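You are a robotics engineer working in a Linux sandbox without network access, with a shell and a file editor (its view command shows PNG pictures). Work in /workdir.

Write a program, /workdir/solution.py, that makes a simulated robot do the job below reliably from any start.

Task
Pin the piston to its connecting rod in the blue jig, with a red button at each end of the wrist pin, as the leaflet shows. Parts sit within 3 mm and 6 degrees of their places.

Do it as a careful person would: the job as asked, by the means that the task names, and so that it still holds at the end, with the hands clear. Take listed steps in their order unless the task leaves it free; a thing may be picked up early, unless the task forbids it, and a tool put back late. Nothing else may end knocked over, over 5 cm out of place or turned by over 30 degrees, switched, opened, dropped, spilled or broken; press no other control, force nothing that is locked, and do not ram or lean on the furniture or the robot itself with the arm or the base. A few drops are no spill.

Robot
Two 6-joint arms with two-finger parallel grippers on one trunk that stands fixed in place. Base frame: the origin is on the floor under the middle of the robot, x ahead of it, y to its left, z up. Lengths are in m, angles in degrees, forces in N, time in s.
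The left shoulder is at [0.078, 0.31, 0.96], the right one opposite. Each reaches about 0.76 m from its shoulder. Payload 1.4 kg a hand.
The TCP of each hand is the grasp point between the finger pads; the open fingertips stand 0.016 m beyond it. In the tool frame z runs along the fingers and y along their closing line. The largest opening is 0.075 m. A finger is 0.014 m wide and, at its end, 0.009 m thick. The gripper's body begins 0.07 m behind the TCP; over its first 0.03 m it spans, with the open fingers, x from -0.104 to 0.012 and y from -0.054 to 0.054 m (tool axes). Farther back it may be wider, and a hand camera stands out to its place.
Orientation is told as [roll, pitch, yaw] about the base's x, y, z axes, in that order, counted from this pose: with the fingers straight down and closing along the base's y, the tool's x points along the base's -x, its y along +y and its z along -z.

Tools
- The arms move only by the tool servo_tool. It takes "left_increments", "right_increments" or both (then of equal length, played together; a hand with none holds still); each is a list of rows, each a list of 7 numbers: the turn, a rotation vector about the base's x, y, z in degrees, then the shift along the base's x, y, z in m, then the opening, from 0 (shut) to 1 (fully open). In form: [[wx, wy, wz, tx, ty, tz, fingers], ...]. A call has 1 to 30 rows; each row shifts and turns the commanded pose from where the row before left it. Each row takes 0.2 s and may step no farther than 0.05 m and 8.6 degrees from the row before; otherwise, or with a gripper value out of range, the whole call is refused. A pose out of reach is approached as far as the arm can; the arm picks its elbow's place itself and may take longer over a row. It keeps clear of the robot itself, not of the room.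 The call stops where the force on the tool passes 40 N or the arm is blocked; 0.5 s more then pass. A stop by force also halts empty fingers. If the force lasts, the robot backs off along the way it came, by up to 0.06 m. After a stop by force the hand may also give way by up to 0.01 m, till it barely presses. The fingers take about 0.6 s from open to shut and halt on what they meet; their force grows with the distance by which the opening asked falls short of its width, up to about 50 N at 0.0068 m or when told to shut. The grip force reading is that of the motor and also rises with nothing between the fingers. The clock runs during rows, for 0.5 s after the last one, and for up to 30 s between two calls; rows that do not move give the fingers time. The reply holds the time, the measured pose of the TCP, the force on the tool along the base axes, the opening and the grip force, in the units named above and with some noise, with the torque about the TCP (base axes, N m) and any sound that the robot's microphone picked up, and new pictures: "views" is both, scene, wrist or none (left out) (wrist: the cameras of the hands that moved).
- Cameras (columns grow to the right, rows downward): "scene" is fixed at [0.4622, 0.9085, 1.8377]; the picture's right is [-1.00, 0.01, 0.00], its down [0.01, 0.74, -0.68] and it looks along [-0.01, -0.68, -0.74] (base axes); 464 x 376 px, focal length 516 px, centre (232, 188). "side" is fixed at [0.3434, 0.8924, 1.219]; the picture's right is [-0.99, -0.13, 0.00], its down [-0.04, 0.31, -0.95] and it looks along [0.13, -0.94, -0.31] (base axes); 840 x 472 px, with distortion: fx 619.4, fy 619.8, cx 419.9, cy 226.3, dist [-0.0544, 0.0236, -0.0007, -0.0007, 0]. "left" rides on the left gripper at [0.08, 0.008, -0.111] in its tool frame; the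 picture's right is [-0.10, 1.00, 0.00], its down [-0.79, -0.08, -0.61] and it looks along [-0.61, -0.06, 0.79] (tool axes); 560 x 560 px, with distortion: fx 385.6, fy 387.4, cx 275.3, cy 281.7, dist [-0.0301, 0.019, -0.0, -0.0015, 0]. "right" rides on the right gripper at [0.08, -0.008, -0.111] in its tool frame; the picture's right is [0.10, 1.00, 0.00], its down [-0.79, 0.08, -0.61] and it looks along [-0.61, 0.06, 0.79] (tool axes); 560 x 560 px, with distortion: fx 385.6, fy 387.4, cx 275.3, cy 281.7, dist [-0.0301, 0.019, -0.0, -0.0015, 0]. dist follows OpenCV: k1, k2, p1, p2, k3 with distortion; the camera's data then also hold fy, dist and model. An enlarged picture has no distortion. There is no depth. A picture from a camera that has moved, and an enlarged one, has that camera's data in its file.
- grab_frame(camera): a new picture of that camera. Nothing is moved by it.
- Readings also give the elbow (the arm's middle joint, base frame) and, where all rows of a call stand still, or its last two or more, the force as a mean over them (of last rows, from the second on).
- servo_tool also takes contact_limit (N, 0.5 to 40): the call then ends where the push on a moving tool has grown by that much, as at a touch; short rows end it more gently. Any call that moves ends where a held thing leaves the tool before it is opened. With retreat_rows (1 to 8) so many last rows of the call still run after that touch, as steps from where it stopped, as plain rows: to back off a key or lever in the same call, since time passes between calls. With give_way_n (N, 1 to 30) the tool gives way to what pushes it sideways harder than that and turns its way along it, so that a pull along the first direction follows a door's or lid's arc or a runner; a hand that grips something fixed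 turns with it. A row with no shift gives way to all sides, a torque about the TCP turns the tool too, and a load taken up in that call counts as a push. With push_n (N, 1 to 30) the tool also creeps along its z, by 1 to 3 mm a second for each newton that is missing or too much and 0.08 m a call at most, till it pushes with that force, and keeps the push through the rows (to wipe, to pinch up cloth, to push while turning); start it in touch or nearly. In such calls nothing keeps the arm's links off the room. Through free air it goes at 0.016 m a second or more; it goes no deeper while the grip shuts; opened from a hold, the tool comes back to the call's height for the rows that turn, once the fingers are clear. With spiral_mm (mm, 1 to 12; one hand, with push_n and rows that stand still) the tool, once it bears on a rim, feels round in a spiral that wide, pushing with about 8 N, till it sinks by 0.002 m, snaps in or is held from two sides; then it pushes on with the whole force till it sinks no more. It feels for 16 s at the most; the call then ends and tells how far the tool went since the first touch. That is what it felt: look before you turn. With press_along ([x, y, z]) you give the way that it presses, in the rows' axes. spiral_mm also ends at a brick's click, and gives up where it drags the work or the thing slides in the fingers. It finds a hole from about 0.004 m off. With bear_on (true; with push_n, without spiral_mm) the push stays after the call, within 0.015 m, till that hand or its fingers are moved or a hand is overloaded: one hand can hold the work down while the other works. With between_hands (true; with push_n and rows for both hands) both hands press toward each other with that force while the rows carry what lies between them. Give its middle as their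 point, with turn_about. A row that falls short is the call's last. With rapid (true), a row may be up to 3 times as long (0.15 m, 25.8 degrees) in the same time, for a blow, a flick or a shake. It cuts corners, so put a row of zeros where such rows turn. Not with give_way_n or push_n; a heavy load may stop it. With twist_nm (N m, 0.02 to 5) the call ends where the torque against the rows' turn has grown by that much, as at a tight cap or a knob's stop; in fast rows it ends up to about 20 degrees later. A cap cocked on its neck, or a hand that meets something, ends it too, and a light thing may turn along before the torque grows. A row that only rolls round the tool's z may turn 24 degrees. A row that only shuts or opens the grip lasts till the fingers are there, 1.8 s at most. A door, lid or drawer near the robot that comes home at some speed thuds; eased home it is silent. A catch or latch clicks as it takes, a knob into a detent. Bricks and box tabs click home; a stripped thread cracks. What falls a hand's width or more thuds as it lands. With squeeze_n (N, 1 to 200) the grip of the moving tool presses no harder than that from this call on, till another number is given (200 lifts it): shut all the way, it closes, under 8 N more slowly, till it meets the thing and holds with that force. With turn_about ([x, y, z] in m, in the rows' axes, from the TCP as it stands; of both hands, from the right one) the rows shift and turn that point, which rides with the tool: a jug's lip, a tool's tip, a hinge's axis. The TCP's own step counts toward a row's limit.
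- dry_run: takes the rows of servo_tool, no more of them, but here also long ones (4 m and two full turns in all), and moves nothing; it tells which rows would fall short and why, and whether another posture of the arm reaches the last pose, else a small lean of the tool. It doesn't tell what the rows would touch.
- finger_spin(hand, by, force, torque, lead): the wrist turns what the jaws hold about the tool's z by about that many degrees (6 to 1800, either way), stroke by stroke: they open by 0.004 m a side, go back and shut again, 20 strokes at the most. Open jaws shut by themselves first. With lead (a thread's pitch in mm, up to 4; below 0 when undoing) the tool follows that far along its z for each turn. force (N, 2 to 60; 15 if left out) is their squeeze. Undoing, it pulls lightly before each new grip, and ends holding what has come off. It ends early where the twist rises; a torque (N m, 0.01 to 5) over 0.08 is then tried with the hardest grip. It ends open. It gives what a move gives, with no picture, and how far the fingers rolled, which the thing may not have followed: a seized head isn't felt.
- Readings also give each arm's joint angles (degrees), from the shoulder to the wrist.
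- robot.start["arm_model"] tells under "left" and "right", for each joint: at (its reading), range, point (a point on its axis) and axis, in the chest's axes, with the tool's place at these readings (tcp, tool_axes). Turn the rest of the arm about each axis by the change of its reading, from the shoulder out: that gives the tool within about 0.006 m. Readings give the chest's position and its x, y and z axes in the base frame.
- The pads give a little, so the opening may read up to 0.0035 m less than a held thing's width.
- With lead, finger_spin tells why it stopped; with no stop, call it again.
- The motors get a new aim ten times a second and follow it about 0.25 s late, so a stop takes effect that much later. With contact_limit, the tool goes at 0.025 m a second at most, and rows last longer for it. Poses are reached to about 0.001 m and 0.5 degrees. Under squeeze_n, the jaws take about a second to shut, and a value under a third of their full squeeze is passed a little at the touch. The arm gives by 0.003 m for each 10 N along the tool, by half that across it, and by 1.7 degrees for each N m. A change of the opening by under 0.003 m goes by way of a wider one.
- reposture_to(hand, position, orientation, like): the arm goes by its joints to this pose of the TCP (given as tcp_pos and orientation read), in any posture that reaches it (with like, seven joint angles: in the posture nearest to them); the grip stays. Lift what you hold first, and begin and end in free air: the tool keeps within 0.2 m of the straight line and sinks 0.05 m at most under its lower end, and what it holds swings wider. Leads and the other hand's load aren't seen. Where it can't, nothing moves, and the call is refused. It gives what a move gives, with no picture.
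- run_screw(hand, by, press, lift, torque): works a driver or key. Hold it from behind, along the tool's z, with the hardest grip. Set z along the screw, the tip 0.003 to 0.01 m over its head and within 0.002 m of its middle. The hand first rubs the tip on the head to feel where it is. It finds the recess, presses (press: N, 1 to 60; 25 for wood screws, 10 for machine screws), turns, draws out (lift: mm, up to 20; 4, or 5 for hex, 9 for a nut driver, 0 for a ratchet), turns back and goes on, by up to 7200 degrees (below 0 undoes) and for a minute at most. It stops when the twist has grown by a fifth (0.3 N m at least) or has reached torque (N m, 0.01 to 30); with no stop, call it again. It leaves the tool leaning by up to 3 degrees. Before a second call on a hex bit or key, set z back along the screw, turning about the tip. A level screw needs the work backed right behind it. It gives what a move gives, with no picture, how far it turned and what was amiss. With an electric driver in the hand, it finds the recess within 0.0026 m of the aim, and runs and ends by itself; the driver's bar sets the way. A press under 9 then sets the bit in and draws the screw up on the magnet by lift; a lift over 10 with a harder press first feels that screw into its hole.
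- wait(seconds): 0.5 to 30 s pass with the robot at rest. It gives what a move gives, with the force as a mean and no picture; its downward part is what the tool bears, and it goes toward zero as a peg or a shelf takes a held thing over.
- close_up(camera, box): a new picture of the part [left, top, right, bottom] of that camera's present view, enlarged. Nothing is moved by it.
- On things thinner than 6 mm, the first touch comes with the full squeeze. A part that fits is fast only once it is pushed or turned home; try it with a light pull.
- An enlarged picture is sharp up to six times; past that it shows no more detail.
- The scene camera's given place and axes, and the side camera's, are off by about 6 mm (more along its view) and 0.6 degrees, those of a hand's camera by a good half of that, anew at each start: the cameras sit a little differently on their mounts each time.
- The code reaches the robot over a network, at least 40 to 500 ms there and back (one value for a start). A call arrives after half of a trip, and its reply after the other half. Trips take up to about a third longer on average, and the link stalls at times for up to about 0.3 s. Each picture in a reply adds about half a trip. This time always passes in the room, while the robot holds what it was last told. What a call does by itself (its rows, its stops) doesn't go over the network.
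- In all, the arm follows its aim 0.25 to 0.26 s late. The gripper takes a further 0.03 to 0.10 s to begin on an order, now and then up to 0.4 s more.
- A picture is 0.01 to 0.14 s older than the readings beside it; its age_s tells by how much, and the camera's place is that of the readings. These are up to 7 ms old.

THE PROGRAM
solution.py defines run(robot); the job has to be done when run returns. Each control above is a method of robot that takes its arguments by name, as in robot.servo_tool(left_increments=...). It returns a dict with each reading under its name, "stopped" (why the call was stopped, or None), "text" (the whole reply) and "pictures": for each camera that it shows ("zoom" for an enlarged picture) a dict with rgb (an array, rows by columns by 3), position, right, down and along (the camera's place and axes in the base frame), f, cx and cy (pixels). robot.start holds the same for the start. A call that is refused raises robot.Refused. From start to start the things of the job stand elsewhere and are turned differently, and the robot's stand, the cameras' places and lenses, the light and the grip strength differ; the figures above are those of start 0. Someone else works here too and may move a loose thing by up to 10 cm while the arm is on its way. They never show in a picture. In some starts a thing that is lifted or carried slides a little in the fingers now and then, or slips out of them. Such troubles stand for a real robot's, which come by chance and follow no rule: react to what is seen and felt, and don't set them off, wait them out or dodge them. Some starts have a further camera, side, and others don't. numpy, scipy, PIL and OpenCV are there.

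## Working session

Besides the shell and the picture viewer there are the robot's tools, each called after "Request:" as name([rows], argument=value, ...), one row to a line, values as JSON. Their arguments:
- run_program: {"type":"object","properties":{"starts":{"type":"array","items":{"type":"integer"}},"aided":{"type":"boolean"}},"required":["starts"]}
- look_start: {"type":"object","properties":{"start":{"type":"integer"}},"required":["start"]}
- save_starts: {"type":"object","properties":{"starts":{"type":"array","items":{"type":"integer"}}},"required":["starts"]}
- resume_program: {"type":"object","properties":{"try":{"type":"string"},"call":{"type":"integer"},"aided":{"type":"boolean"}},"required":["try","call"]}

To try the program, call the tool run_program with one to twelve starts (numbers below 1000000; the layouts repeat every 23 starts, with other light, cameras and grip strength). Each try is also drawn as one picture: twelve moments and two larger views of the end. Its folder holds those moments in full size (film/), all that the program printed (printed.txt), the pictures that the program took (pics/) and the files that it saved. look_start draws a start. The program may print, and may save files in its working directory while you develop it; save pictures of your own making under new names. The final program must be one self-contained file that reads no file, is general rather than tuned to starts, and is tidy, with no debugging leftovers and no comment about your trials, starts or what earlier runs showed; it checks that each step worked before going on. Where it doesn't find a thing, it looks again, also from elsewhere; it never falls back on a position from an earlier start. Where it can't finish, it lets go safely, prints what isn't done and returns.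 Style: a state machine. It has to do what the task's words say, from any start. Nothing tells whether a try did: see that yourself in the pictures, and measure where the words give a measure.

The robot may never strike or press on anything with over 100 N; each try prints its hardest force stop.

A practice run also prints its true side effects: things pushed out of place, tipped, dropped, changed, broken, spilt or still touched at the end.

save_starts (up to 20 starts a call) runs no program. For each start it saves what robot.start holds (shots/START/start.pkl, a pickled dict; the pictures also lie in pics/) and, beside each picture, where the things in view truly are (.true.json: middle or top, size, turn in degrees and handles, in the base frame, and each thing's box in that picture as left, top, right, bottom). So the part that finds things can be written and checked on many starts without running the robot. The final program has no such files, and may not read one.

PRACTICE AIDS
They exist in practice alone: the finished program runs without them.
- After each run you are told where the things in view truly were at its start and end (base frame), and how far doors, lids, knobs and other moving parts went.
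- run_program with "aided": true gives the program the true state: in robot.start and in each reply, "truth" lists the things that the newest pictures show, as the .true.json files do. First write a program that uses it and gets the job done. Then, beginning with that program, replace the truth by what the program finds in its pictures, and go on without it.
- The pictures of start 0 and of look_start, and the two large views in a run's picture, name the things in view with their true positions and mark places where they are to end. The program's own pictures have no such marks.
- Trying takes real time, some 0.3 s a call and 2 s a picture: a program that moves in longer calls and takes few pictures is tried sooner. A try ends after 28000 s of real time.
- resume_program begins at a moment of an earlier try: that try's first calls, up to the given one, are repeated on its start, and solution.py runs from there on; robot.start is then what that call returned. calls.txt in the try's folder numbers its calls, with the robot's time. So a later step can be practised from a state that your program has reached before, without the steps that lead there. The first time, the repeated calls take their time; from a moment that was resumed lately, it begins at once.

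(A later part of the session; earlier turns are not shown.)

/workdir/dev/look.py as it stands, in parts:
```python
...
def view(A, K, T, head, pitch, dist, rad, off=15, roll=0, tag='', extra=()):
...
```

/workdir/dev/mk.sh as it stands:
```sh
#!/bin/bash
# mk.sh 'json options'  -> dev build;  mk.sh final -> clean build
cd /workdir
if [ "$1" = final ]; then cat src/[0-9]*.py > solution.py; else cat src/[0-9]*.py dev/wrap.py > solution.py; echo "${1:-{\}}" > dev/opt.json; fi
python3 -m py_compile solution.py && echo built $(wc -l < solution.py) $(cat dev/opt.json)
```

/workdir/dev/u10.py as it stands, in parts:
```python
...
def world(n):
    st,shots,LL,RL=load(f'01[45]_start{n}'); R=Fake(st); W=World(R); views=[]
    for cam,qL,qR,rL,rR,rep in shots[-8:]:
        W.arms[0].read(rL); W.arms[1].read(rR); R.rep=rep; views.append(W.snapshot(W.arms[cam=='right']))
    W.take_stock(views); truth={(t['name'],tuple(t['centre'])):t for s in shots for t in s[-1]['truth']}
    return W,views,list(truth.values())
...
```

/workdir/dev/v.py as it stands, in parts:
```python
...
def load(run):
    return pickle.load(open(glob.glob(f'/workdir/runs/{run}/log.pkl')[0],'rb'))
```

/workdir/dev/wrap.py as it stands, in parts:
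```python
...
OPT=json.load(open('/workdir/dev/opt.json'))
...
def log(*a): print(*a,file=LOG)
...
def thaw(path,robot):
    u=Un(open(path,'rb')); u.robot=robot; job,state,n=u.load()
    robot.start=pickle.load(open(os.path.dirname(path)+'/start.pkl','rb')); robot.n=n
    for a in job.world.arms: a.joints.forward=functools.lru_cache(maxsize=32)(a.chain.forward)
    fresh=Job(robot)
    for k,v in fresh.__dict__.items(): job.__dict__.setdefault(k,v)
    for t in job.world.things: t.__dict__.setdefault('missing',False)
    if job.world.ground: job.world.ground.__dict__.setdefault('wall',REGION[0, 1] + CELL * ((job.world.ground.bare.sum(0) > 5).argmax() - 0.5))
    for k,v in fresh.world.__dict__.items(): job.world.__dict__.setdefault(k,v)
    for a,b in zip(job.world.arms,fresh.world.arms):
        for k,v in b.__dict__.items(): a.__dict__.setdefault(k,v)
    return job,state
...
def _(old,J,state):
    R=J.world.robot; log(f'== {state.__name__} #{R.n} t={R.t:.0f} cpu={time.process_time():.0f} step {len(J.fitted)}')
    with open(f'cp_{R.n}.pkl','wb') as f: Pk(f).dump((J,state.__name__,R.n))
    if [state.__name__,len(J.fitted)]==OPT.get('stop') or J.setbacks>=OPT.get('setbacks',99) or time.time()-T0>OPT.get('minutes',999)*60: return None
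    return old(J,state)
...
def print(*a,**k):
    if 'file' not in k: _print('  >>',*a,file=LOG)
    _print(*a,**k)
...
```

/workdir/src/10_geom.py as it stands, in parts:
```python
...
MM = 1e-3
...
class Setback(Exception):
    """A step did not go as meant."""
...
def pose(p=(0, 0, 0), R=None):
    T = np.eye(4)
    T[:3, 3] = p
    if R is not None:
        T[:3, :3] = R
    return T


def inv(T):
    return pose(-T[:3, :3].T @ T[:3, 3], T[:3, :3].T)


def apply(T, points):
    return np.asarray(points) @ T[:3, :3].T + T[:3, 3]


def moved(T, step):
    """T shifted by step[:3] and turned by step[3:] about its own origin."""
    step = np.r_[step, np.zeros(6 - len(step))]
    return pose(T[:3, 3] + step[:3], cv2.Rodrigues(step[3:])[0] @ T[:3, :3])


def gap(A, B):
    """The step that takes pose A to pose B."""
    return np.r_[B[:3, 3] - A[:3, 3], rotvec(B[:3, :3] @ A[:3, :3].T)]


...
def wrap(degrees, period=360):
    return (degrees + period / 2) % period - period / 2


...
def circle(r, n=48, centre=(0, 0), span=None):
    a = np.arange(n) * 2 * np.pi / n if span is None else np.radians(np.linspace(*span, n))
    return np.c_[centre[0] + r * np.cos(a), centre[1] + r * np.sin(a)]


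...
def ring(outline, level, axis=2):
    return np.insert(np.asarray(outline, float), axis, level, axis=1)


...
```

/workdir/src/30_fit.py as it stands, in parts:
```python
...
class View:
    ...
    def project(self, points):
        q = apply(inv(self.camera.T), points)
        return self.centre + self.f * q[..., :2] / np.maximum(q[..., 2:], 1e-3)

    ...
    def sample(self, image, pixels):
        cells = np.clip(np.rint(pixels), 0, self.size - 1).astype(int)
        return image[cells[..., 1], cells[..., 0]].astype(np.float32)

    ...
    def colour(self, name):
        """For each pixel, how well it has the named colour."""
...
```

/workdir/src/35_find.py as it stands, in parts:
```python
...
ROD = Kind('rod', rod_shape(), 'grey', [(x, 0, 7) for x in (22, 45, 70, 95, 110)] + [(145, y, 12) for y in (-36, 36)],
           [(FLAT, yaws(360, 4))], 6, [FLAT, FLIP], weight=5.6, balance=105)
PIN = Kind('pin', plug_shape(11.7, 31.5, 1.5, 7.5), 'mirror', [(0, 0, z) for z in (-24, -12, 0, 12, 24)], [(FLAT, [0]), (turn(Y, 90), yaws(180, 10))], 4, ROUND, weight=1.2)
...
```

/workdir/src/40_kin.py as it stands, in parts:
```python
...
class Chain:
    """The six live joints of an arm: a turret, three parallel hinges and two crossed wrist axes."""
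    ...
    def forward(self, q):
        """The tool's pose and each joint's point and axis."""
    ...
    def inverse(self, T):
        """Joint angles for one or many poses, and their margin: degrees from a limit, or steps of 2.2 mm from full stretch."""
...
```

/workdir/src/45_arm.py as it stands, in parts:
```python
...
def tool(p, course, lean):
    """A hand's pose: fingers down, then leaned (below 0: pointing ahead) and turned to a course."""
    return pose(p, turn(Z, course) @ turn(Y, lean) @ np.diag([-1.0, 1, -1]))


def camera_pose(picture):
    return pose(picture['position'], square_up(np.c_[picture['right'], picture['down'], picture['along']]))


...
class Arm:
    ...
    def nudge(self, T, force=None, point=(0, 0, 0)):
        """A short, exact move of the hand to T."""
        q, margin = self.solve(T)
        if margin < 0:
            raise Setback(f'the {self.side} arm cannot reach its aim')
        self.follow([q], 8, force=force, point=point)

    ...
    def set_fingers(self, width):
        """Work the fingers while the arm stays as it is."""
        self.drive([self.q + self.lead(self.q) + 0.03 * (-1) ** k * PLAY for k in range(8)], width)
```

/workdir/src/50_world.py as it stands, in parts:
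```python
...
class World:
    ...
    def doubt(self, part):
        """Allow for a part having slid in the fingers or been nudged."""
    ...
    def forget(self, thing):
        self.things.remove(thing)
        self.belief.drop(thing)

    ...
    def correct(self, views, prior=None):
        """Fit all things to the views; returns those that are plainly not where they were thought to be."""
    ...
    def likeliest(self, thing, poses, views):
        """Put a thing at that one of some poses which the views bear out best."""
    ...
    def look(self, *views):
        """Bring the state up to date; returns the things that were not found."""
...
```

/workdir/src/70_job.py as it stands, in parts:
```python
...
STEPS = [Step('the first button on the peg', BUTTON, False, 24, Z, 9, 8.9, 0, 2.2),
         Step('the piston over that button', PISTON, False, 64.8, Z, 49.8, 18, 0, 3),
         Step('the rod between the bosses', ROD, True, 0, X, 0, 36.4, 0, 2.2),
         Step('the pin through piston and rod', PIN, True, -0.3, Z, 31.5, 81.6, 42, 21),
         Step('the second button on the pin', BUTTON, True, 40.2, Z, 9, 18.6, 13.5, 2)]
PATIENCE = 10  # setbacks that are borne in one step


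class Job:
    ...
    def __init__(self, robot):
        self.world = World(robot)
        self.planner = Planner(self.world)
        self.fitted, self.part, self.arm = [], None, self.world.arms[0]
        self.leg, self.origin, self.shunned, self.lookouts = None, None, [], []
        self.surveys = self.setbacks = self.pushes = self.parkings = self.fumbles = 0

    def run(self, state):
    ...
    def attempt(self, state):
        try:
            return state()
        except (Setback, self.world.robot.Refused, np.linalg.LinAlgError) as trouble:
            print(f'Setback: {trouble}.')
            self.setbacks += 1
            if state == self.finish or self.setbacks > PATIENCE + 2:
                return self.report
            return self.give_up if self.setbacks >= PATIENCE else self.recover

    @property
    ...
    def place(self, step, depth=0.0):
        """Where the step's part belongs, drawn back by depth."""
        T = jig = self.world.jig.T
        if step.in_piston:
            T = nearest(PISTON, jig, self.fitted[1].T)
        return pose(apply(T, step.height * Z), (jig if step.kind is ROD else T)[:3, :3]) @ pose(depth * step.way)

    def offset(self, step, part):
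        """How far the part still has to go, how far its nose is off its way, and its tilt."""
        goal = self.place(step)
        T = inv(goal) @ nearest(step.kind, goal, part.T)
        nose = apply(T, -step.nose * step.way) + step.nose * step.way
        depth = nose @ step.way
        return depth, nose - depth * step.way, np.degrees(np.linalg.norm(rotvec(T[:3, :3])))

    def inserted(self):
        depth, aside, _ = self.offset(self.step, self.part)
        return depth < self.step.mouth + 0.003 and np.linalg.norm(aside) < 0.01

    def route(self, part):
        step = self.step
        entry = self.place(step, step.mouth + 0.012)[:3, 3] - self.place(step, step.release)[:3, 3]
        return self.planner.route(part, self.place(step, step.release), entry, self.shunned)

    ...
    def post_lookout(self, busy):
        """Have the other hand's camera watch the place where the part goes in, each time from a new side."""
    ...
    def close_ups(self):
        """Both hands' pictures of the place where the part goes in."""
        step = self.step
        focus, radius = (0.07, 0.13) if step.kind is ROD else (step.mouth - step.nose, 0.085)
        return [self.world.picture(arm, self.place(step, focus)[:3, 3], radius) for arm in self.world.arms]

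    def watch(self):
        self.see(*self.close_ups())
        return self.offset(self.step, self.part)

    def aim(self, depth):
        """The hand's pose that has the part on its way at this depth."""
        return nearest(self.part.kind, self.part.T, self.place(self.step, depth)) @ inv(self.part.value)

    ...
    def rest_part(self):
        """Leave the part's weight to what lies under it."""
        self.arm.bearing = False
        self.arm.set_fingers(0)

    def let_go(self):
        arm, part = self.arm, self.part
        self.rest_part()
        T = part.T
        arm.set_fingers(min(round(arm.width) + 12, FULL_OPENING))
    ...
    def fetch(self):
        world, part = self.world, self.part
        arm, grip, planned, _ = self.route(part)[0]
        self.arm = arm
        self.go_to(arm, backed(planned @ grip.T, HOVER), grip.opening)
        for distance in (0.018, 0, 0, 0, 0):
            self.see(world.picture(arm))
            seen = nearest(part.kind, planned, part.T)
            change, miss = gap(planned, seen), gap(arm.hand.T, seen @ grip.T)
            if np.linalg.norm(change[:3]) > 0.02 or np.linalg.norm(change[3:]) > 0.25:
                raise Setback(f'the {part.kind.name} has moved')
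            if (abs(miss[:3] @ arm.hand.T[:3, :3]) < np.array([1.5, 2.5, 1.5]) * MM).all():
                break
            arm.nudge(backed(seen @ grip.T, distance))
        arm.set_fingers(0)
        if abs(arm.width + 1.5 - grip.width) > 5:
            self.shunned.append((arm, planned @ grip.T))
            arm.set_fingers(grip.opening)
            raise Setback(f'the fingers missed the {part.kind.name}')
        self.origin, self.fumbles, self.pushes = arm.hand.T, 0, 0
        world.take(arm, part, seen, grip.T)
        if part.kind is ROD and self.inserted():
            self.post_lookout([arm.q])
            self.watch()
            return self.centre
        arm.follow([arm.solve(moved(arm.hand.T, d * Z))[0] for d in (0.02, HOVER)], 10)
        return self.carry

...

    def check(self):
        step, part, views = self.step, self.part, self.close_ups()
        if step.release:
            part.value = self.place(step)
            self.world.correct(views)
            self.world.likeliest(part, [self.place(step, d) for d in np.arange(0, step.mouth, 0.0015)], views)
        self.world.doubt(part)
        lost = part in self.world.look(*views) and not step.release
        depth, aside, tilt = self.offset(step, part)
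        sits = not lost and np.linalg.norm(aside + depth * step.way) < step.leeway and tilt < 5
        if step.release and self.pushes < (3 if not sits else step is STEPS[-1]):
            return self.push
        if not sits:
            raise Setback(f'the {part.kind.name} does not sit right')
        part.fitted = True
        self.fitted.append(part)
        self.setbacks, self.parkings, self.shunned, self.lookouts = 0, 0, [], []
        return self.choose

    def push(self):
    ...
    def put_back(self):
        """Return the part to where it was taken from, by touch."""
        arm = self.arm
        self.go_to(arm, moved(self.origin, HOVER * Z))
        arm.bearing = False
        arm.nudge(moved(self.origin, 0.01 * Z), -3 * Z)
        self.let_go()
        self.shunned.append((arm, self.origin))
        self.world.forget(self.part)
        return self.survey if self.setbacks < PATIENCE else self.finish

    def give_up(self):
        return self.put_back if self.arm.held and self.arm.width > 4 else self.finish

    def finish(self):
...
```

View /workdir/pics/a.png

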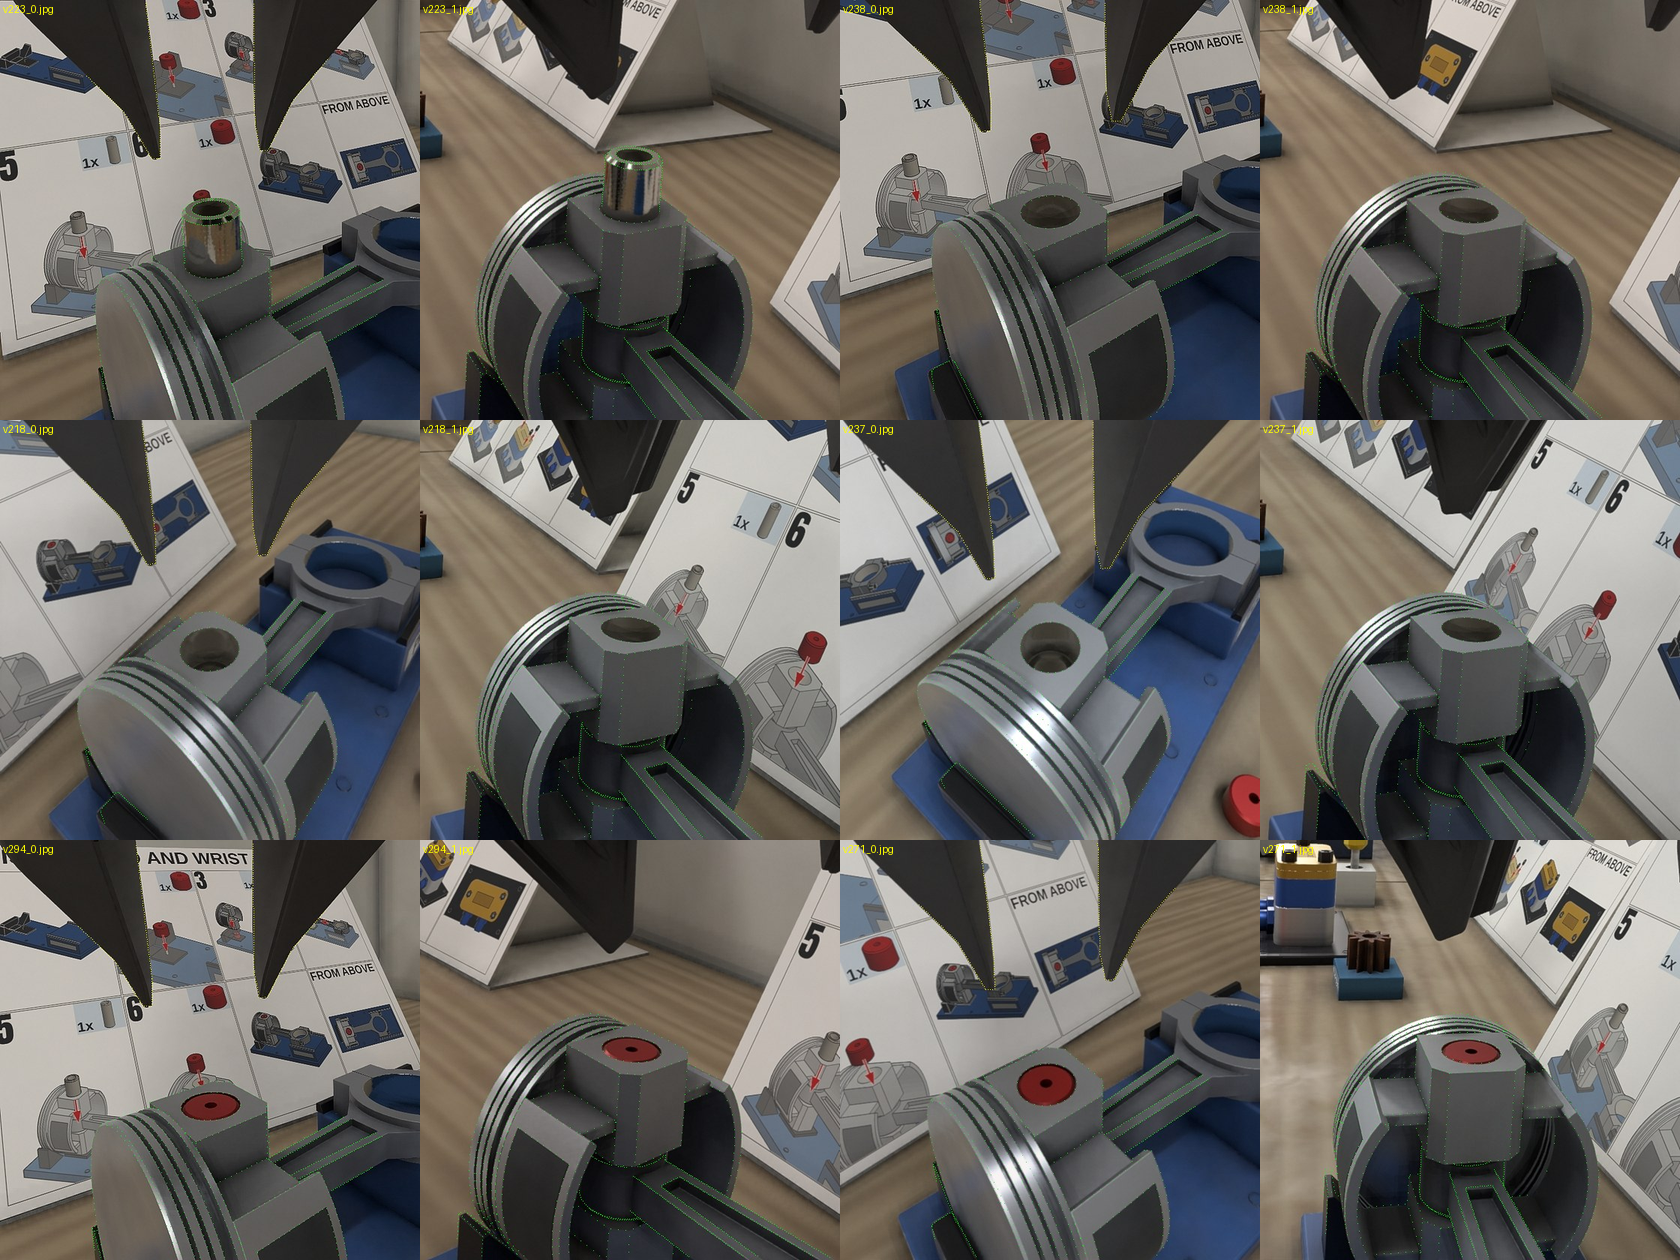

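```bash
cd /workdir && python3 - <<'EOF'
import sys; sys.path.insert(0,'dev'); from ed import sub
sub('src/70_job.py',
"""PATIENCE = 10  # setbacks that are borne in one step
""","""ON_THE_EYE = 0.043  # the depth at which the pin is held up by a rod that is out of line
PATIENCE = 10  # setbacks that are borne in one step
""",
"""        self.fitted, self.part, self.arm = [], None, self.world.arms[0]
        self.leg, self.origin, self.shunned, self.lookouts = None, None, [], []
        self.surveys = self.setbacks = self.pushes = self.parkings = self.fumbles = 0
""","""        self.fitted, self.part, self.stuck_pin, self.arm = [], None, None, self.world.arms[0]
        self.leg, self.origin, self.shunned, self.lookouts = None, None, [], []
        self.surveys = self.pushes = self.parkings = self.fumbles = 0
        self.setbacks = [0] * (len(STEPS) + 1)
""",
"""            self.setbacks += 1
            if state == self.finish or self.setbacks > PATIENCE + 2:
                return self.report
            return self.give_up if self.setbacks >= PATIENCE else self.recover
""","""            self.setbacks[len(self.fitted)] += 1
            if state == self.finish or max(self.setbacks) > PATIENCE + 2:
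                return self.report
            return self.give_up if max(self.setbacks) >= PATIENCE else self.recover
""",
"""    def route(self, part):
""","""    def gauge(self, step, part, views):
        \"\"\"How far a part that was let go in the bore still has to sink.\"\"\"
        part.value = self.place(step)
        self.world.correct(views)
        self.world.likeliest(part, [self.place(step, depth) for depth in np.arange(0, step.mouth, 0.0015)], views)
        return self.offset(step, part)[0]

    def capped(self, views):
        \"\"\"Whether a button fills the top of the bore.\"\"\"
        points = apply(self.place(STEPS[-1]), ring(circle(0.007, 8), STEPS[-1].nose))
        return any(view.sample(view.colour('red'), view.project(points)).mean() > 0.6 for view in views)

    def accept(self):
        self.part.fitted = True
        self.fitted.append(self.part)
        self.parkings, self.pushes, self.shunned, self.lookouts = 0, 0, [], []

    def route(self, part):
""",
"""        if part.kind is ROD and self.inserted():
            self.post_lookout([arm.q])
            self.watch()
            return self.centre
""","""        if part.kind is ROD and self.inserted():
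            self.post_lookout([arm.q])
            return self.coax if self.stuck_pin else self.centre
""",
"""    def check(self):
        step, part, views = self.step, self.part, self.close_ups()
        if step.release:
            part.value = self.place(step)
            self.world.correct(views)
            self.world.likeliest(part, [self.place(step, d) for d in np.arange(0, step.mouth, 0.0015)], views)
        self.world.doubt(part)
        lost = part in self.world.look(*views) and not step.release
        depth, aside, tilt = self.offset(step, part)
        sits = not lost and np.linalg.norm(aside + depth * step.way) < step.leeway and tilt < 5
        if step.release and self.pushes < (3 if not sits else step is STEPS[-1]):
            return self.push
        if not sits:
            raise Setback(f'the {part.kind.name} does not sit right')
        part.fitted = True
        self.fitted.append(part)
        self.setbacks, self.parkings, self.shunned, self.lookouts = 0, 0, [], []
        return self.choose
""","""    def coax(self):
        \"\"\"Move the rod about under the pin that stands on it, till the pin drops through its eye.\"\"\"
        for shift in np.vstack([(0, 0), circle(1.8, 6), circle(3.4, 9)]) * MM:
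            self.arm.nudge(moved(self.aim(0), [*shift, 0]), 0 * Z)
            if self.gauge(STEPS[3], self.stuck_pin, self.close_ups()) < ON_THE_EYE - 0.008:
                break
        self.let_go()
        self.accept()
        self.part, self.stuck_pin = self.stuck_pin, None
        return self.check

    def check(self):
        step, part, views = self.step, self.part, self.close_ups()
        if step.release:
            self.gauge(step, part, views)
        self.world.doubt(part)
        lost = part in self.world.look(*views) and not step.release
        depth, aside, tilt = self.offset(step, part)
        sits = not lost and np.linalg.norm(aside + depth * step.way) < step.leeway and tilt < 5
        if part.kind is PIN and self.pushes > 1 and abs(depth - ON_THE_EYE) < 0.007:
            self.stuck_pin, part.fitted = part, True
            self.fitted.pop().fitted = False
            raise Setback('the pin stands on the rod')
        if step is STEPS[-1] and not self.capped(views):
            self.world.forget(part)
            raise Setback('no button shows at the top of the bore')
        if step.release and self.pushes < (3 if not sits else step is STEPS[-1]):
            return self.push
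        if not sits:
            raise Setback(f'the {part.kind.name} does not sit right')
        self.accept()
        return self.choose
""",
"""            arm.set_fingers(0)
            if arm.width < 4:
""","""            arm.set_fingers(0)
            if self.stuck_pin or arm.width < 4 and self.inserted():
                self.let_go()
                return self.choose if self.stuck_pin else self.check
            if arm.width < 4:
""",
"""        return self.survey if self.setbacks < PATIENCE else self.finish
""","""        return self.survey if max(self.setbacks) < PATIENCE else self.finish
""",
"""        return self.put_back if self.arm.held and self.arm.width > 4 else self.finish
""","""        if self.arm.held and (self.arm.width < 4 or self.inserted()):
            self.let_go()
        return self.put_back if self.arm.held else self.finish
""")
sub('dev/wrap.py',"J.setbacks>=OPT.get('setbacks',99)","max(J.setbacks)>=OPT.get('setbacks',99)",
"    for t in job.world.things: t.__dict__","    if isinstance(job.setbacks,int): job.setbacks=[0]*6\n    for t in job.world.things: t.__dict__")
EOF
dev/mk.sh '{"setbacks":6,"minutes":100}'
(for i in $(seq 1 400); do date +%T; top -b -n 1 -w 160 | head -16 | tail -14; sleep 30; done > /tmp/top.log 2>&1 &) ; echo started
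```

```text
built 2144 {"setbacks":6,"minutes":100}
started
```

Request:
run_program(starts=[138,140,143,144,150,154], aided=true)

```text
start 138: the program ran to its end; ended at 29 s after 7 calls; force stops 0; side effects: none; picture: runs/035_start138/film.png
truly, at the start (base frame, m): red pin button middle [0.375, 0.039, 0.739], turned 112.0 degrees; forged piston middle [0.497, 0.095, 0.784], turned -2.0 degrees; bushed connecting rod middle [0.496, -0.314, 0.742], turned 162.0 degrees; steel wrist pin middle [0.465, 0.005, 0.769], turned 90.0 degrees; red pin button middle [0.387, -0.009, 0.739], turned -99.0 degrees; scrap tray middle [0.475, 0.38, 0.744], turned -90.0 degrees
truly, at the end (base frame, m): red pin button middle [0.375, 0.039, 0.739], turned 112.0 degrees; forged piston middle [0.497, 0.095, 0.784], turned -2.0 degrees; bushed connecting rod middle [0.496, -0.314, 0.742], turned 162.0 degrees; steel wrist pin middle [0.465, 0.005, 0.769], turned 90.0 degrees; red pin button middle [0.387, -0.009, 0.739], turned -99.0 degrees; scrap tray middle [0.475, 0.38, 0.744], turned -90.0 degrees; rusty gear middle [0.625, 0.42, 0.764], turned -90.0 degrees
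^^
  File "solution.py", line 2129, in _
    return old(J,state)
  File "solution.py", line 1640, in attempt
    return state()
  File "solution.py", line 1790, in survey
    views.append(world.snapshot(arm))
                 ~~~~~~~~~~~~~~^^^^^
  File "solution.py", line 1219, in snapshot
    view = self.picture(arm)
  File "solution.py", line 1187, in picture
    arm.read(reply)
    ~~~~~~~~^^^^^^^
  File "solution.py", line 959, in read
    q = np.radians(reply[self.side + '_joint angles'])[self.chain.live]
                   ~~~~~^^^^^^^^^^^^^^^^^^^^^^^^^^^^^
KeyError: 'left_joint angles'

start 140: the program ran to its end; ended at 29 s after 7 calls; force stops 0; side effects: none; picture: runs/035_start140/film.png
truly, at the start (base frame, m): red pin button middle [0.409, 0.08, 0.739], turned -90.0 degrees; forged piston middle [0.439, 0.295, 0.781], turned 23.0 degrees; bushed connecting rod middle [0.537, -0.305, 0.742], turned -43.0 degrees; steel wrist pin middle [0.561, 0.122, 0.761], turned 3.0 degrees; red pin button middle [0.448, -0.077, 0.743], turned -38.0 degrees; scrap tray middle [0.475, 0.392, 0.744], turned -93.0 degrees
truly, at the end (base frame, m): red pin button middle [0.409, 0.08, 0.739], turned -90.0 degrees; forged piston middle [0.439, 0.295, 0.781], turned 23.0 degrees; bushed connecting rod middle [0.537, -0.305, 0.742], turned -43.0 degrees; steel wrist pin middle [0.561, 0.122, 0.761], turned 3.0 degrees; red pin button middle [0.448, -0.077, 0.743], turned -38.0 degrees; scrap tray middle [0.475, 0.392, 0.744], turned -93.0 degrees; rusty gear middle [0.625, 0.42, 0.764], turned -90.0 degrees; black cover nut middle [0.557, 0.527, 0.827], turned -90.0 degrees; gear carton middle [0.625, 0.42, 0.74], turned -90.0 degrees
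^^
  File "solution.py", line 2129, in _
    return old(J,state)
  File "solution.py", line 1640, in attempt
    return state()
  File "solution.py", line 1790, in survey
    views.append(world.snapshot(arm))
                 ~~~~~~~~~~~~~~^^^^^
  File "solution.py", line 1219, in snapshot
    view = self.picture(arm)
  File "solution.py", line 1187, in picture
    arm.read(reply)
    ~~~~~~~~^^^^^^^
  File "solution.py", line 959, in read
    q = np.radians(reply[self.side + '_joint angles'])[self.chain.live]
                   ~~~~~^^^^^^^^^^^^^^^^^^^^^^^^^^^^^
KeyError: 'left_joint angles'

start 143: the program ran to its end; ended at 28 s after 7 calls; force stops 0; side effects: none; picture: runs/035_start143/film.png
truly, at the start (base frame, m): red pin button middle [0.306, 0.039, 0.739], turned 116.0 degrees; forged piston middle [0.428, 0.379, 0.759], turned 143.0 degrees; bushed connecting rod middle [0.451, -0.224, 0.742], turned 1.0 degrees; steel wrist pin middle [0.345, 0.065, 0.742], turned -104.0 degrees; red pin button middle [0.358, -0.085, 0.739], turned 52.0 degrees; scrap tray middle [0.346, 0.473, 0.744], turned -160.0 degrees
truly, at the end (base frame, m): red pin button middle [0.306, 0.039, 0.739], turned 116.0 degrees; forged piston middle [0.428, 0.379, 0.759], turned 143.0 degrees; bushed connecting rod middle [0.451, -0.224, 0.742], turned 1.0 degrees; steel wrist pin middle [0.345, 0.065, 0.742], turned -104.0 degrees; red pin button middle [0.358, -0.085, 0.739], turned 52.0 degrees; scrap tray middle [0.346, 0.473, 0.744], turned -160.0 degrees; rusty gear middle [0.575, 0.47, 0.764], turned -90.0 degrees; gear carton middle [0.575, 0.47, 0.74], turned -90.0 degrees
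^^
  File "solution.py", line 2129, in _
    return old(J,state)
  File "solution.py", line 1640, in attempt
    return state()
  File "solution.py", line 1790, in survey
    views.append(world.snapshot(arm))
                 ~~~~~~~~~~~~~~^^^^^
  File "solution.py", line 1219, in snapshot
    view = self.picture(arm)
  File "solution.py", line 1187, in picture
    arm.read(reply)
    ~~~~~~~~^^^^^^^
  File "solution.py", line 959, in read
    q = np.radians(reply[self.side + '_joint angles'])[self.chain.live]
                   ~~~~~^^^^^^^^^^^^^^^^^^^^^^^^^^^^^
KeyError: 'left_joint angles'

start 144: the program ran to its end; ended at 28 s after 7 calls; force stops 0; side effects: none; picture: runs/035_start144/film.png
truly, at the start (base frame, m): red pin button middle [0.318, 0.053, 0.739], turned -87.0 degrees; forged piston middle [0.499, 0.211, 0.784], turned 48.0 degrees; bushed connecting rod middle [0.404, -0.198, 0.742], turned -103.0 degrees; steel wrist pin middle [0.475, 0.1, 0.761], turned -19.0 degrees; red pin button middle [0.372, 0.026, 0.741], turned 88.0 degrees; black cover nut middle [0.507, 0.527, 0.827], turned -90.0 degrees; scrap tray middle [0.425, 0.38, 0.744], turned -90.0 degrees; black cover nut middle [0.542, 0.527, 0.827], turned -90.0 degrees; gold pump cover middle [0.525, 0.57, 0.814], turned -90.0 degrees; black cover nut middle [0.525, 0.616, 0.827], turned -90.0 degrees; blue gear housing middle [0.525, 0.57, 0.792], turned -90.0 degrees; rusty gear middle [0.575, 0.42, 0.764], turned -90.0 degrees; gear carton middle [0.575, 0.42, 0.74], turned -90.0 degrees
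truly, at the end (base frame, m): red pin button middle [0.318, 0.053, 0.739], turned -87.0 degrees; forged piston middle [0.499, 0.211, 0.784], turned 48.0 degrees; bushed connecting rod middle [0.404, -0.198, 0.742], turned -103.0 degrees; steel wrist pin middle [0.475, 0.1, 0.761], turned -19.0 degrees; red pin button middle [0.372, 0.026, 0.741], turned 88.0 degrees; scrap tray middle [0.425, 0.38, 0.744], turned -90.0 degrees; rusty gear middle [0.575, 0.42, 0.764], turned -90.0 degrees; black cover nut middle [0.507, 0.527, 0.827], turned -90.0 degrees; gear carton middle [0.575, 0.42, 0.74], turned -90.0 degrees; black cover nut middle [0.542, 0.527, 0.827], turned -90.0 degrees
^^
  File "solution.py", line 2129, in _
    return old(J,state)
  File "solution.py", line 1640, in attempt
    return state()
  File "solution.py", line 1790, in survey
    views.append(world.snapshot(arm))
                 ~~~~~~~~~~~~~~^^^^^
  File "solution.py", line 1219, in snapshot
    view = self.picture(arm)
  File "solution.py", line 1187, in picture
    arm.read(reply)
    ~~~~~~~~^^^^^^^
  File "solution.py", line 959, in read
    q = np.radians(reply[self.side + '_joint angles'])[self.chain.live]
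                   ~~~~~^^^^^^^^^^^^^^^^^^^^^^^^^^^^^
KeyError: 'left_joint angles'

start 150: the program ran to its end; ended at 27 s after 7 calls; force stops 0; side effects: none; picture: runs/035_start150/film.png
truly, at the start (base frame, m): red pin button middle [0.362, 0.197, 0.739], turned -117.0 degrees; forged piston middle [0.586, 0.22, 0.781], turned 82.0 degrees; bushed connecting rod middle [0.369, -0.124, 0.742], turned -24.0 degrees; steel wrist pin middle [0.359, 0.039, 0.761], turned -90.0 degrees; red pin button middle [0.448, -0.004, 0.739], turned 125.0 degrees; scrap tray middle [0.425, 0.48, 0.744], turned -90.0 degrees; rusty gear middle [0.575, 0.52, 0.764], turned -90.0 degrees
truly, at the end (base frame, m): red pin button middle [0.362, 0.197, 0.739], turned -117.0 degrees; forged piston middle [0.586, 0.22, 0.781], turned 82.0 degrees; bushed connecting rod middle [0.369, -0.124, 0.742], turned -24.0 degrees; steel wrist pin middle [0.359, 0.039, 0.761], turned -90.0 degrees; red pin button middle [0.448, -0.004, 0.739], turned 125.0 degrees; scrap tray middle [0.425, 0.48, 0.744], turned -90.0 degrees
^^
  File "solution.py", line 2129, in _
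    return old(J,state)
  File "solution.py", line 1640, in attempt
    return state()
  File "solution.py", line 1790, in survey
    views.append(world.snapshot(arm))
                 ~~~~~~~~~~~~~~^^^^^
  File "solution.py", line 1219, in snapshot
    view = self.picture(arm)
  File "solution.py", line 1187, in picture
    arm.read(reply)
    ~~~~~~~~^^^^^^^
  File "solution.py", line 959, in read
    q = np.radians(reply[self.side + '_joint angles'])[self.chain.live]
                   ~~~~~^^^^^^^^^^^^^^^^^^^^^^^^^^^^^
KeyError: 'left_joint angles'

start 154: the program ran to its end; ended at 28 s after 7 calls; force stops 0; side effects: none; picture: runs/035_start154/film.png
truly, at the start (base frame, m): red pin button middle [0.462, 0.147, 0.741], turned -3.0 degrees; forged piston middle [0.465, 0.209, 0.791], turned -90.0 degrees; bushed connecting rod middle [0.521, -0.313, 0.742], turned -24.0 degrees; steel wrist pin middle [0.483, 0.058, 0.769], turned -37.0 degrees; red pin button middle [0.456, -0.151, 0.739], turned 69.0 degrees; scrap tray middle [0.475, 0.43, 0.744], turned -90.0 degrees
truly, at the end (base frame, m): red pin button middle [0.462, 0.147, 0.741], turned -3.0 degrees; forged piston middle [0.465, 0.209, 0.791], turned -90.0 degrees; bushed connecting rod middle [0.521, -0.313, 0.742], turned -24.0 degrees; steel wrist pin middle [0.483, 0.058, 0.769], turned -37.0 degrees; red pin button middle [0.456, -0.151, 0.739], turned 69.0 degrees; scrap tray middle [0.475, 0.43, 0.744], turned -90.0 degrees
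^^
  File "solution.py", line 2129, in _
    return old(J,state)
  File "solution.py", line 1640, in attempt
    return state()
  File "solution.py", line 1790, in survey
    views.append(world.snapshot(arm))
                 ~~~~~~~~~~~~~~^^^^^
  File "solution.py", line 1219, in snapshot
    view = self.picture(arm)
  File "solution.py", line 1187, in picture
    arm.read(reply)
    ~~~~~~~~^^^^^^^
  File "solution.py", line 959, in read
    q = np.radians(reply[self.side + '_joint angles'])[self.chain.live]
                   ~~~~~^^^^^^^^^^^^^^^^^^^^^^^^^^^^^
KeyError: 'left_joint angles'
```

```bash
cd /workdir && cat dev/jump.py; cat src/40_kin.py; python3 - <<'EOF'
import pickle,glob
d=pickle.load(open(glob.glob('runs/015_start92/log.pkl')[0],'rb'))
r=d[1][0][5] if isinstance(d,(list,tuple)) else d['shots'][0][5]
print({k:(type(v).__name__ if k in('pictures','truth') else v) for k,v in r.items()})
p=list(r['pictures'].values())[0]
print({k:v for k,v in p.items() if k!='rgb'})
EOF
tail -18 /tmp/top.log; head -40 /tmp/top.log
```

```text
import json,glob,sys,numpy as np
for d in sum((glob.glob(f'/workdir/runs/{a}*') for a in sys.argv[1:]),[]):
    fs=sorted(glob.glob(d+'/pics/*_zoom.json')); P={int(f.split('/')[-1][:3]):np.array(json.load(open(f))['position']) for f in fs}; ks=sorted(P); out=[]
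    pairs=[(k,P[k],P[k+1]) for k in ks[::2] if k+1 in P]
    for (k,a,b),(k2,a2,b2) in zip(pairs,pairs[1:]):
        m=min(np.linalg.norm(a-a2),np.linalg.norm(b-b2))*1e3
        if 0.35<m<15: out.append(f'{k2}:{m:.1f}')
    print(d[-12:],len(pairs),*out)


# ---------------------------------------------------------------- kinematics

class Chain:
    """The six live joints of an arm: a turret, three parallel hinges and two crossed wrist axes."""

    def __init__(self, start, side):
        model = start['arm_model'][side]
        limits = np.radians(model['range'])
        self.live = np.flatnonzero(limits[:, 1] > limits[:, 0])
        self.limits = limits[self.live]
        chest = pose(start['chest position'], np.array(start['chest axes']).T)
        self.points = apply(chest, np.array(model['point'])[self.live])
        self.axes = unit(np.array(model['axis'])[self.live] @ chest[:3, :3].T)
        self.tool = chest @ pose(model['tcp'], square_up(np.array(model['tool_axes']).T))
        self.tool, self.points, self.axes = self.forward(-np.radians(model['at'])[self.live])
        self.axes = np.round(self.axes)
        self.points[1:, 1] = self.points[0, 1]
        self.points[4:] = self.points[5]
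        self.wrist = apply(inv(self.tool), self.points[5])

    def forward(self, q):
        """The tool's pose and each joint's point and axis."""
        T, points, axes = np.eye(4), [], []
        for point, axis, a in zip(self.points, self.axes, q):
            points.append(apply(T, point))
            axes.append(T[:3, :3] @ axis)
            R = cv2.Rodrigues(axis * a)[0]
            T = T @ pose(point - R @ point, R)
        return T @ self.tool, np.array(points), np.array(axes)

    def inverse(self, T):
        """Joint angles for one or many poses, and their margin: degrees from a limit, or steps of 2.2 mm from full stretch."""
        wrist = T[..., :3, :3] @ self.wrist + T[..., :3, 3]
        out = wrist - self.points[0]
        yaw = np.arctan2(out[..., 1], out[..., 0])
        back = Rotation.from_rotvec(-np.multiply.outer(yaw.ravel(), Z)).as_matrix().reshape(*yaw.shape, 3, 3)
        R, roll = back @ T[..., :3, :3] @ self.tool[:3, :3].T, self.axes[5]
        sign = np.cross(roll, self.axes[4])[2]
        v, u = sign * R @ roll, sign * roll @ R
        pitch = np.arctan2(-v[..., 0], -v[..., 2]) % (2 * np.pi)
        flat = (self.points - self.points[0]) @ [1j, 0, 1]
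        upper, fore, hand = np.diff(flat[1:5])
        span = out[..., 2] + 1j * np.hypot(out[..., 0], out[..., 1]) - hand * np.exp(1j * pitch) - flat[1]
        bend = np.arccos(np.clip((abs(span) ** 2 - abs(upper) ** 2 - abs(fore) ** 2) / abs(2 * upper * fore), -1, 1))
        elbow = bend + np.angle(upper / fore)
        shoulder = np.angle(span / (upper + fore * np.exp(1j * elbow)))
        q = np.stack([yaw * self.axes[0, 2], shoulder, elbow, pitch - shoulder - elbow, np.arccos(np.clip(sign * v @ roll, -1, 1)),
                      np.arctan2(-u @ np.cross(roll, Z), u[..., 2])], -1)
        room = np.minimum(q - self.limits[:, 0], self.limits[:, 1] - q).min(-1)
        room = np.degrees(np.minimum(room, np.pi / 2 - abs(q[..., 4] - np.pi / 2) - 0.25))
        return q, np.minimum(room, (abs(upper) + abs(fore) - abs(span) - 3 * MM) / (2.2 * MM))


class Joints(Node):
    """The tool's pose by the joint readings q and their unknown offsets."""

    def __init__(self, arm, parent):
        super().__init__(np.zeros(6), None, parent)
        self.q, self.forward = np.zeros(6), functools.lru_cache(maxsize=32)(arm.forward)

    @property
    def state(self):
        return self.forward(tuple(self.q + self.owner.value))

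    @property
    def local(self):
        return self.state[0]

    def step(self, change):
        self.value = self.value + change

    def towards(self, value):
        return value - self.value

    def slopes(self, points, directions):
        base = self.parent.T
        places, axes = apply(base, self.state[1]), self.state[2] @ base[:3, :3].T
        return np.cross(points, directions) @ axes.T - directions @ np.cross(axes, places).T
{'stopped': None, 'text': 'taken', 'taken': '', 'truth': 'list', 'pictures': 'dict'}
{'position': array([0.5075, 0.8254, 1.3713]), 'right': array([-0.9991, -0.0435,  0.    ]), 'down': array([-0.0212,  0.4868, -0.8732]), 'along': array([ 0.038 , -0.8724, -0.4873]), 'f': 516.5, 'cx': 232.0, 'cy': 188.0, 'age_s': 0.118}
    6 root       0 -20       0      0      0 I   0.0   0.0   0:00.00 kworker/R-kvfree_rcu_reclaim
    7 root       0 -20       0      0      0 I   0.0   0.0   0:00.00 kworker/R-slub_flushwq
    8 root       0 -20       0      0      0 I   0.0   0.0   0:00.00 kworker/R-netns
13:22:50
%Cpu(s):  2.2 us,  0.0 sy,  0.0 ni, 84.8 id,  0.0 wa,  0.0 hi,  0.0 si, 13.0 st 
MiB Mem :   3987.3 total,   3445.4 free,    380.1 used,    385.6 buff/cache     
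MiB Swap:      0.0 total,      0.0 free,      0.0 used.   3607.1 avail Mem 

  PID USER      PR  NI    VIRT    RES    SHR S  %CPU  %MEM     TIME+ COMMAND
    1 root      10 -10   63808  12424   9132 S   0.0   0.3   1:16.47 process_api
    2 root      20   0       0      0      0 S   0.0   0.0   0:00.01 kthreadd
    3 root      20   0       0      0      0 S   0.0   0.0   0:00.00 pool_workqueue_release
    4 root       0 -20       0      0      0 I   0.0   0.0   0:00.00 kworker/R-rcu_gp
    5 root       0 -20       0      0      0 I   0.0   0.0   0:00.00 kworker/R-sync_wq
    6 root       0 -20       0      0      0 I   0.0   0.0   0:00.00 kworker/R-kvfree_rcu_reclaim
    7 root       0 -20       0      0      0 I   0.0   0.0   0:00.00 kworker/R-slub_flushwq
    8 root       0 -20       0      0      0 I   0.0   0.0   0:00.00 kworker/R-netns
   10 root       0 -20       0      0      0 I   0.0   0.0   0:00.00 kworker/0:0H-events_highpri
13:20:19
%Cpu(s):  2.1 us,  6.2 sy,  0.0 ni, 77.1 id,  2.1 wa,  0.0 hi,  0.0 si, 12.5 st 
MiB Mem :   3987.3 total,   3452.2 free,    387.3 used,    370.9 buff/cache     
MiB Swap:      0.0 total,      0.0 free,      0.0 used.   3599.9 avail Mem 

  PID USER      PR  NI    VIRT    RES    SHR S  %CPU  %MEM     TIME+ COMMAND
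  433 root      20   0   63108  45996   5024 S   4.7   1.1   7:24.13 python3.13
 7483 root      20   0       0      0      0 I   4.7   0.0   0:00.82 kdamond.0
    1 root      10 -10   62744  11668   9132 S   0.0   0.3   1:15.19 process_api
    2 root      20   0       0      0      0 S   0.0   0.0   0:00.01 kthreadd
    3 root      20   0       0      0      0 S   0.0   0.0   0:00.00 pool_workqueue_release
    4 root       0 -20       0      0      0 I   0.0   0.0   0:00.00 kworker/R-rcu_gp
    5 root       0 -20       0      0      0 I   0.0   0.0   0:00.00 kworker/R-sync_wq
    6 root       0 -20       0      0      0 I   0.0   0.0   0:00.00 kworker/R-kvfree_rcu_reclaim
    7 root       0 -20       0      0      0 I   0.0   0.0   0:00.00 kworker/R-slub_flushwq
13:20:49
%Cpu(s):  0.0 us,  0.0 sy,  0.0 ni, 97.6 id,  0.0 wa,  0.0 hi,  0.0 si,  2.4 st 
MiB Mem :   3987.3 total,   3465.2 free,    374.2 used,    370.9 buff/cache     
MiB Swap:      0.0 total,      0.0 free,      0.0 used.   3613.0 avail Mem 

  PID USER      PR  NI    VIRT    RES    SHR S  %CPU  %MEM     TIME+ COMMAND
 4201 root      20   0       0      0      0 I   4.9   0.0   0:00.53 kworker/u8:2-ext4-rsv-conversion
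    1 root      10 -10   62744  11680   9132 S   0.0   0.3   1:15.21 process_api
    2 root      20   0       0      0      0 S   0.0   0.0   0:00.01 kthreadd
    3 root      20   0       0      0      0 S   0.0   0.0   0:00.00 pool_workqueue_release
    4 root       0 -20       0      0      0 I   0.0   0.0   0:00.00 kworker/R-rcu_gp
    5 root       0 -20       0      0      0 I   0.0   0.0   0:00.00 kworker/R-sync_wq
    6 root       0 -20       0      0      0 I   0.0   0.0   0:00.00 kworker/R-kvfree_rcu_reclaim
    7 root       0 -20       0      0      0 I   0.0   0.0   0:00.00 kworker/R-slub_flushwq
    8 root       0 -20       0      0      0 I   0.0   0.0   0:00.00 kworker/R-netns
13:21:19
%Cpu(s):  0.0 us,  2.3 sy,  0.0 ni, 93.0 id,  0.0 wa,  0.0 hi,  0.0 si,  4.7 st 
MiB Mem :   3987.3 total,   3617.9 free,    359.0 used,    233.4 buff/cache     
MiB Swap:      0.0 total,      0.0 free,      0.0 used.   3628.3 avail Mem 

  PID USER      PR  NI    VIRT    RES    SHR S  %CPU  %MEM     TIME+ COMMAND
  433 root      20   0   63108  45996   5024 S   4.9   1.1   7:25.35 python3.13
    1 root      10 -10   62744  11680   9132 S   0.0   0.3   1:15.22 process_api
    2 root      20   0       0      0      0 S   0.0   0.0   0:00.01 kthreadd
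    3 root      20   0       0      0      0 S   0.0   0.0   0:00.00 pool_workqueue_release
```

```bash
cd /workdir && cat > dev/u16.py <<'EOF'
import pickle,glob,sys
sys.path.insert(0,'dev')
from v import *
np.set_printoptions(precision=2,suppress=True,linewidth=200)
U6=np.array([1e3,1e3,1e3,57.3,57.3,57.3])
for run in ('015_start92','015_start95'):
    d=pickle.load(open(f'runs/{run}/log.pkl','rb'))
    start,shots=(d[0],d[1]) if isinstance(d,(list,tuple)) else (d['start'],d['shots'])
    for side,k in (('left',0),('right',1)):
        ch=Chain(start,side)
        F=lambda r: ch.forward(np.radians(r[side+'_joint angles'])[ch.live])[0]
        def reading(r):
            att=Rotation.from_euler('xyz',r[side+'_orientation'],degrees=True).as_matrix()
            return pose(r[side+'_tcp_pos'],att@tool((0,0,0),0,0)[:3,:3])
        m0=inv(F(start))@camera_pose(start['pictures'][side])
        print(side,'start',gap(F(start),reading(start))*U6, m0[:3,3]*1e3)
        for s in shots:
            if s[0]!=side: continue
            r=s[3+k]; C=camera_pose(s[5]['pictures'][side])
            q=np.radians(r[side+'_joint angles'])[ch.live]
            print('  tcp-fk',gap(F(r),reading(r))*U6,'cam-fk',gap(F(r),C@inv(m0))*U6,'dq',np.degrees(ch.inverse(C@inv(m0))[0]-q))
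EOF
export OMP_NUM_THREADS=1; python3 dev/u16.py
```

```text
left start [ 2.02  0.33 -1.4  -0.01  0.08  0.  ] [  80.46    6.58 -108.92]
  tcp-fk [ 0.46 -0.78 -0.32 -0.04 -0.02 -0.01] cam-fk [-0.27  0.83  0.81 -0.03 -0.   -0.04] dq [-0.18 -0.08 -0.11  0.2  -0.13 -0.18]
  tcp-fk [ 1.13 -0.12 -0.75  0.1   0.01 -0.04] cam-fk [ 1.27 -0.58  0.65  0.1  -0.04 -0.06] dq [ 0.14  0.33 -0.68  0.27  0.09  0.09]
  tcp-fk [ 0.28 -0.45 -0.7   0.02  0.   -0.02] cam-fk [-0.73 -1.16  0.14 -0.01 -0.   -0.12] dq [ 0.22  0.04 -0.09  0.07  0.    0.1 ]
  tcp-fk [ 1.48  0.86 -0.52 -0.06  0.01  0.08] cam-fk [-0.15  0.37  0.65 -0.06  0.11 -0.  ] dq [-0.14  0.1  -0.23  0.25 -0.09 -0.13]
right start [ 1.48 -0.84  0.51 -0.01  0.01 -0.01] [  80.83   -9.05 -110.97]
  tcp-fk [ 0.97 -0.65 -1.18  0.01 -0.06 -0.06] cam-fk [ 1.09  1.19 -0.81 -0.14  0.1   0.08] dq [ 0.13  0.45 -0.31  0.01  0.09  0.01]
  tcp-fk [ 0.51 -0.29  0.72 -0.16 -0.09  0.04] cam-fk [ 0.41  0.63 -0.33 -0.09 -0.01  0.08] dq [ 0.12  0.11 -0.1  -0.03  0.09  0.04]
  tcp-fk [ 0.47 -0.06 -0.4  -0.07  0.19 -0.01] cam-fk [1.86 0.36 0.22 0.01 0.07 0.04] dq [-0.19  0.41 -0.62  0.17 -0.08 -0.24]
  tcp-fk [ 1.13 -1.1  -0.29  0.07  0.14  0.  ] cam-fk [ 0.14  2.38 -0.55  0.09  0.08  0.06] dq [ 0.44  0.22 -0.06 -0.09 -0.04  0.4 ]
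left start [ 0.61  0.96  0.06  0.06 -0.09  0.11] [  79.55    8.8  -110.46]
  tcp-fk [1.32 0.01 0.58 0.01 0.05 0.22] cam-fk [-1.42 -0.55 -2.34  0.02  0.2   0.04] dq [ 0.17 -0.16  0.62 -0.29  0.07  0.2 ]
  tcp-fk [ 1.51  0.4   0.78 -0.02  0.07  0.01] cam-fk [ 1.06  1.34 -0.51  0.02  0.26 -0.39] dq [-0.15  0.78 -1.12  0.82  0.05 -0.58]
  tcp-fk [ 0.81 -0.08  0.81 -0.1  -0.04  0.09] cam-fk [ 2.17 -1.37 -1.32 -0.09 -0.13 -0.09] dq [-0.06  0.39 -0.2  -0.4   0.   -0.16]
  tcp-fk [ 1.99 -0.9   1.14  0.11 -0.   -0.08] cam-fk [ 0.55 -1.8  -0.22 -0.07  0.03 -0.17] dq [ 0.4   0.14 -0.06 -0.05 -0.02  0.25]
right start [ 0.32  0.6  -0.7   0.06  0.02 -0.01] [  81.19   -7.28 -112.14]
  tcp-fk [ 1.07 -0.65 -0.32  0.03 -0.07  0.09] cam-fk [ 1.36 -0.09  0.04  0.09 -0.07 -0.03] dq [-0.16  0.16 -0.14 -0.12 -0.1  -0.09]
  tcp-fk [ 0.89  0.29  0.    0.02 -0.    0.05] cam-fk [ 0.74  0.6  -0.29  0.03 -0.01 -0.01] dq [ 0.06  0.18 -0.2  -0.02 -0.03  0.08]
  tcp-fk [ 1.34 -1.27  0.41 -0.02  0.16 -0.04] cam-fk [ 0.81 -1.98 -0.89 -0.06 -0.05 -0.09] dq [-0.27 -0.23  0.53 -0.37  0.07 -0.19]
  tcp-fk [ 0.54 -0.49  0.93 -0.03 -0.07  0.07] cam-fk [ 1.31 -1.22  0.26  0.04 -0.25  0.11] dq [-0.34 -0.05 -0.01 -0.22 -0.04 -0.45]
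```

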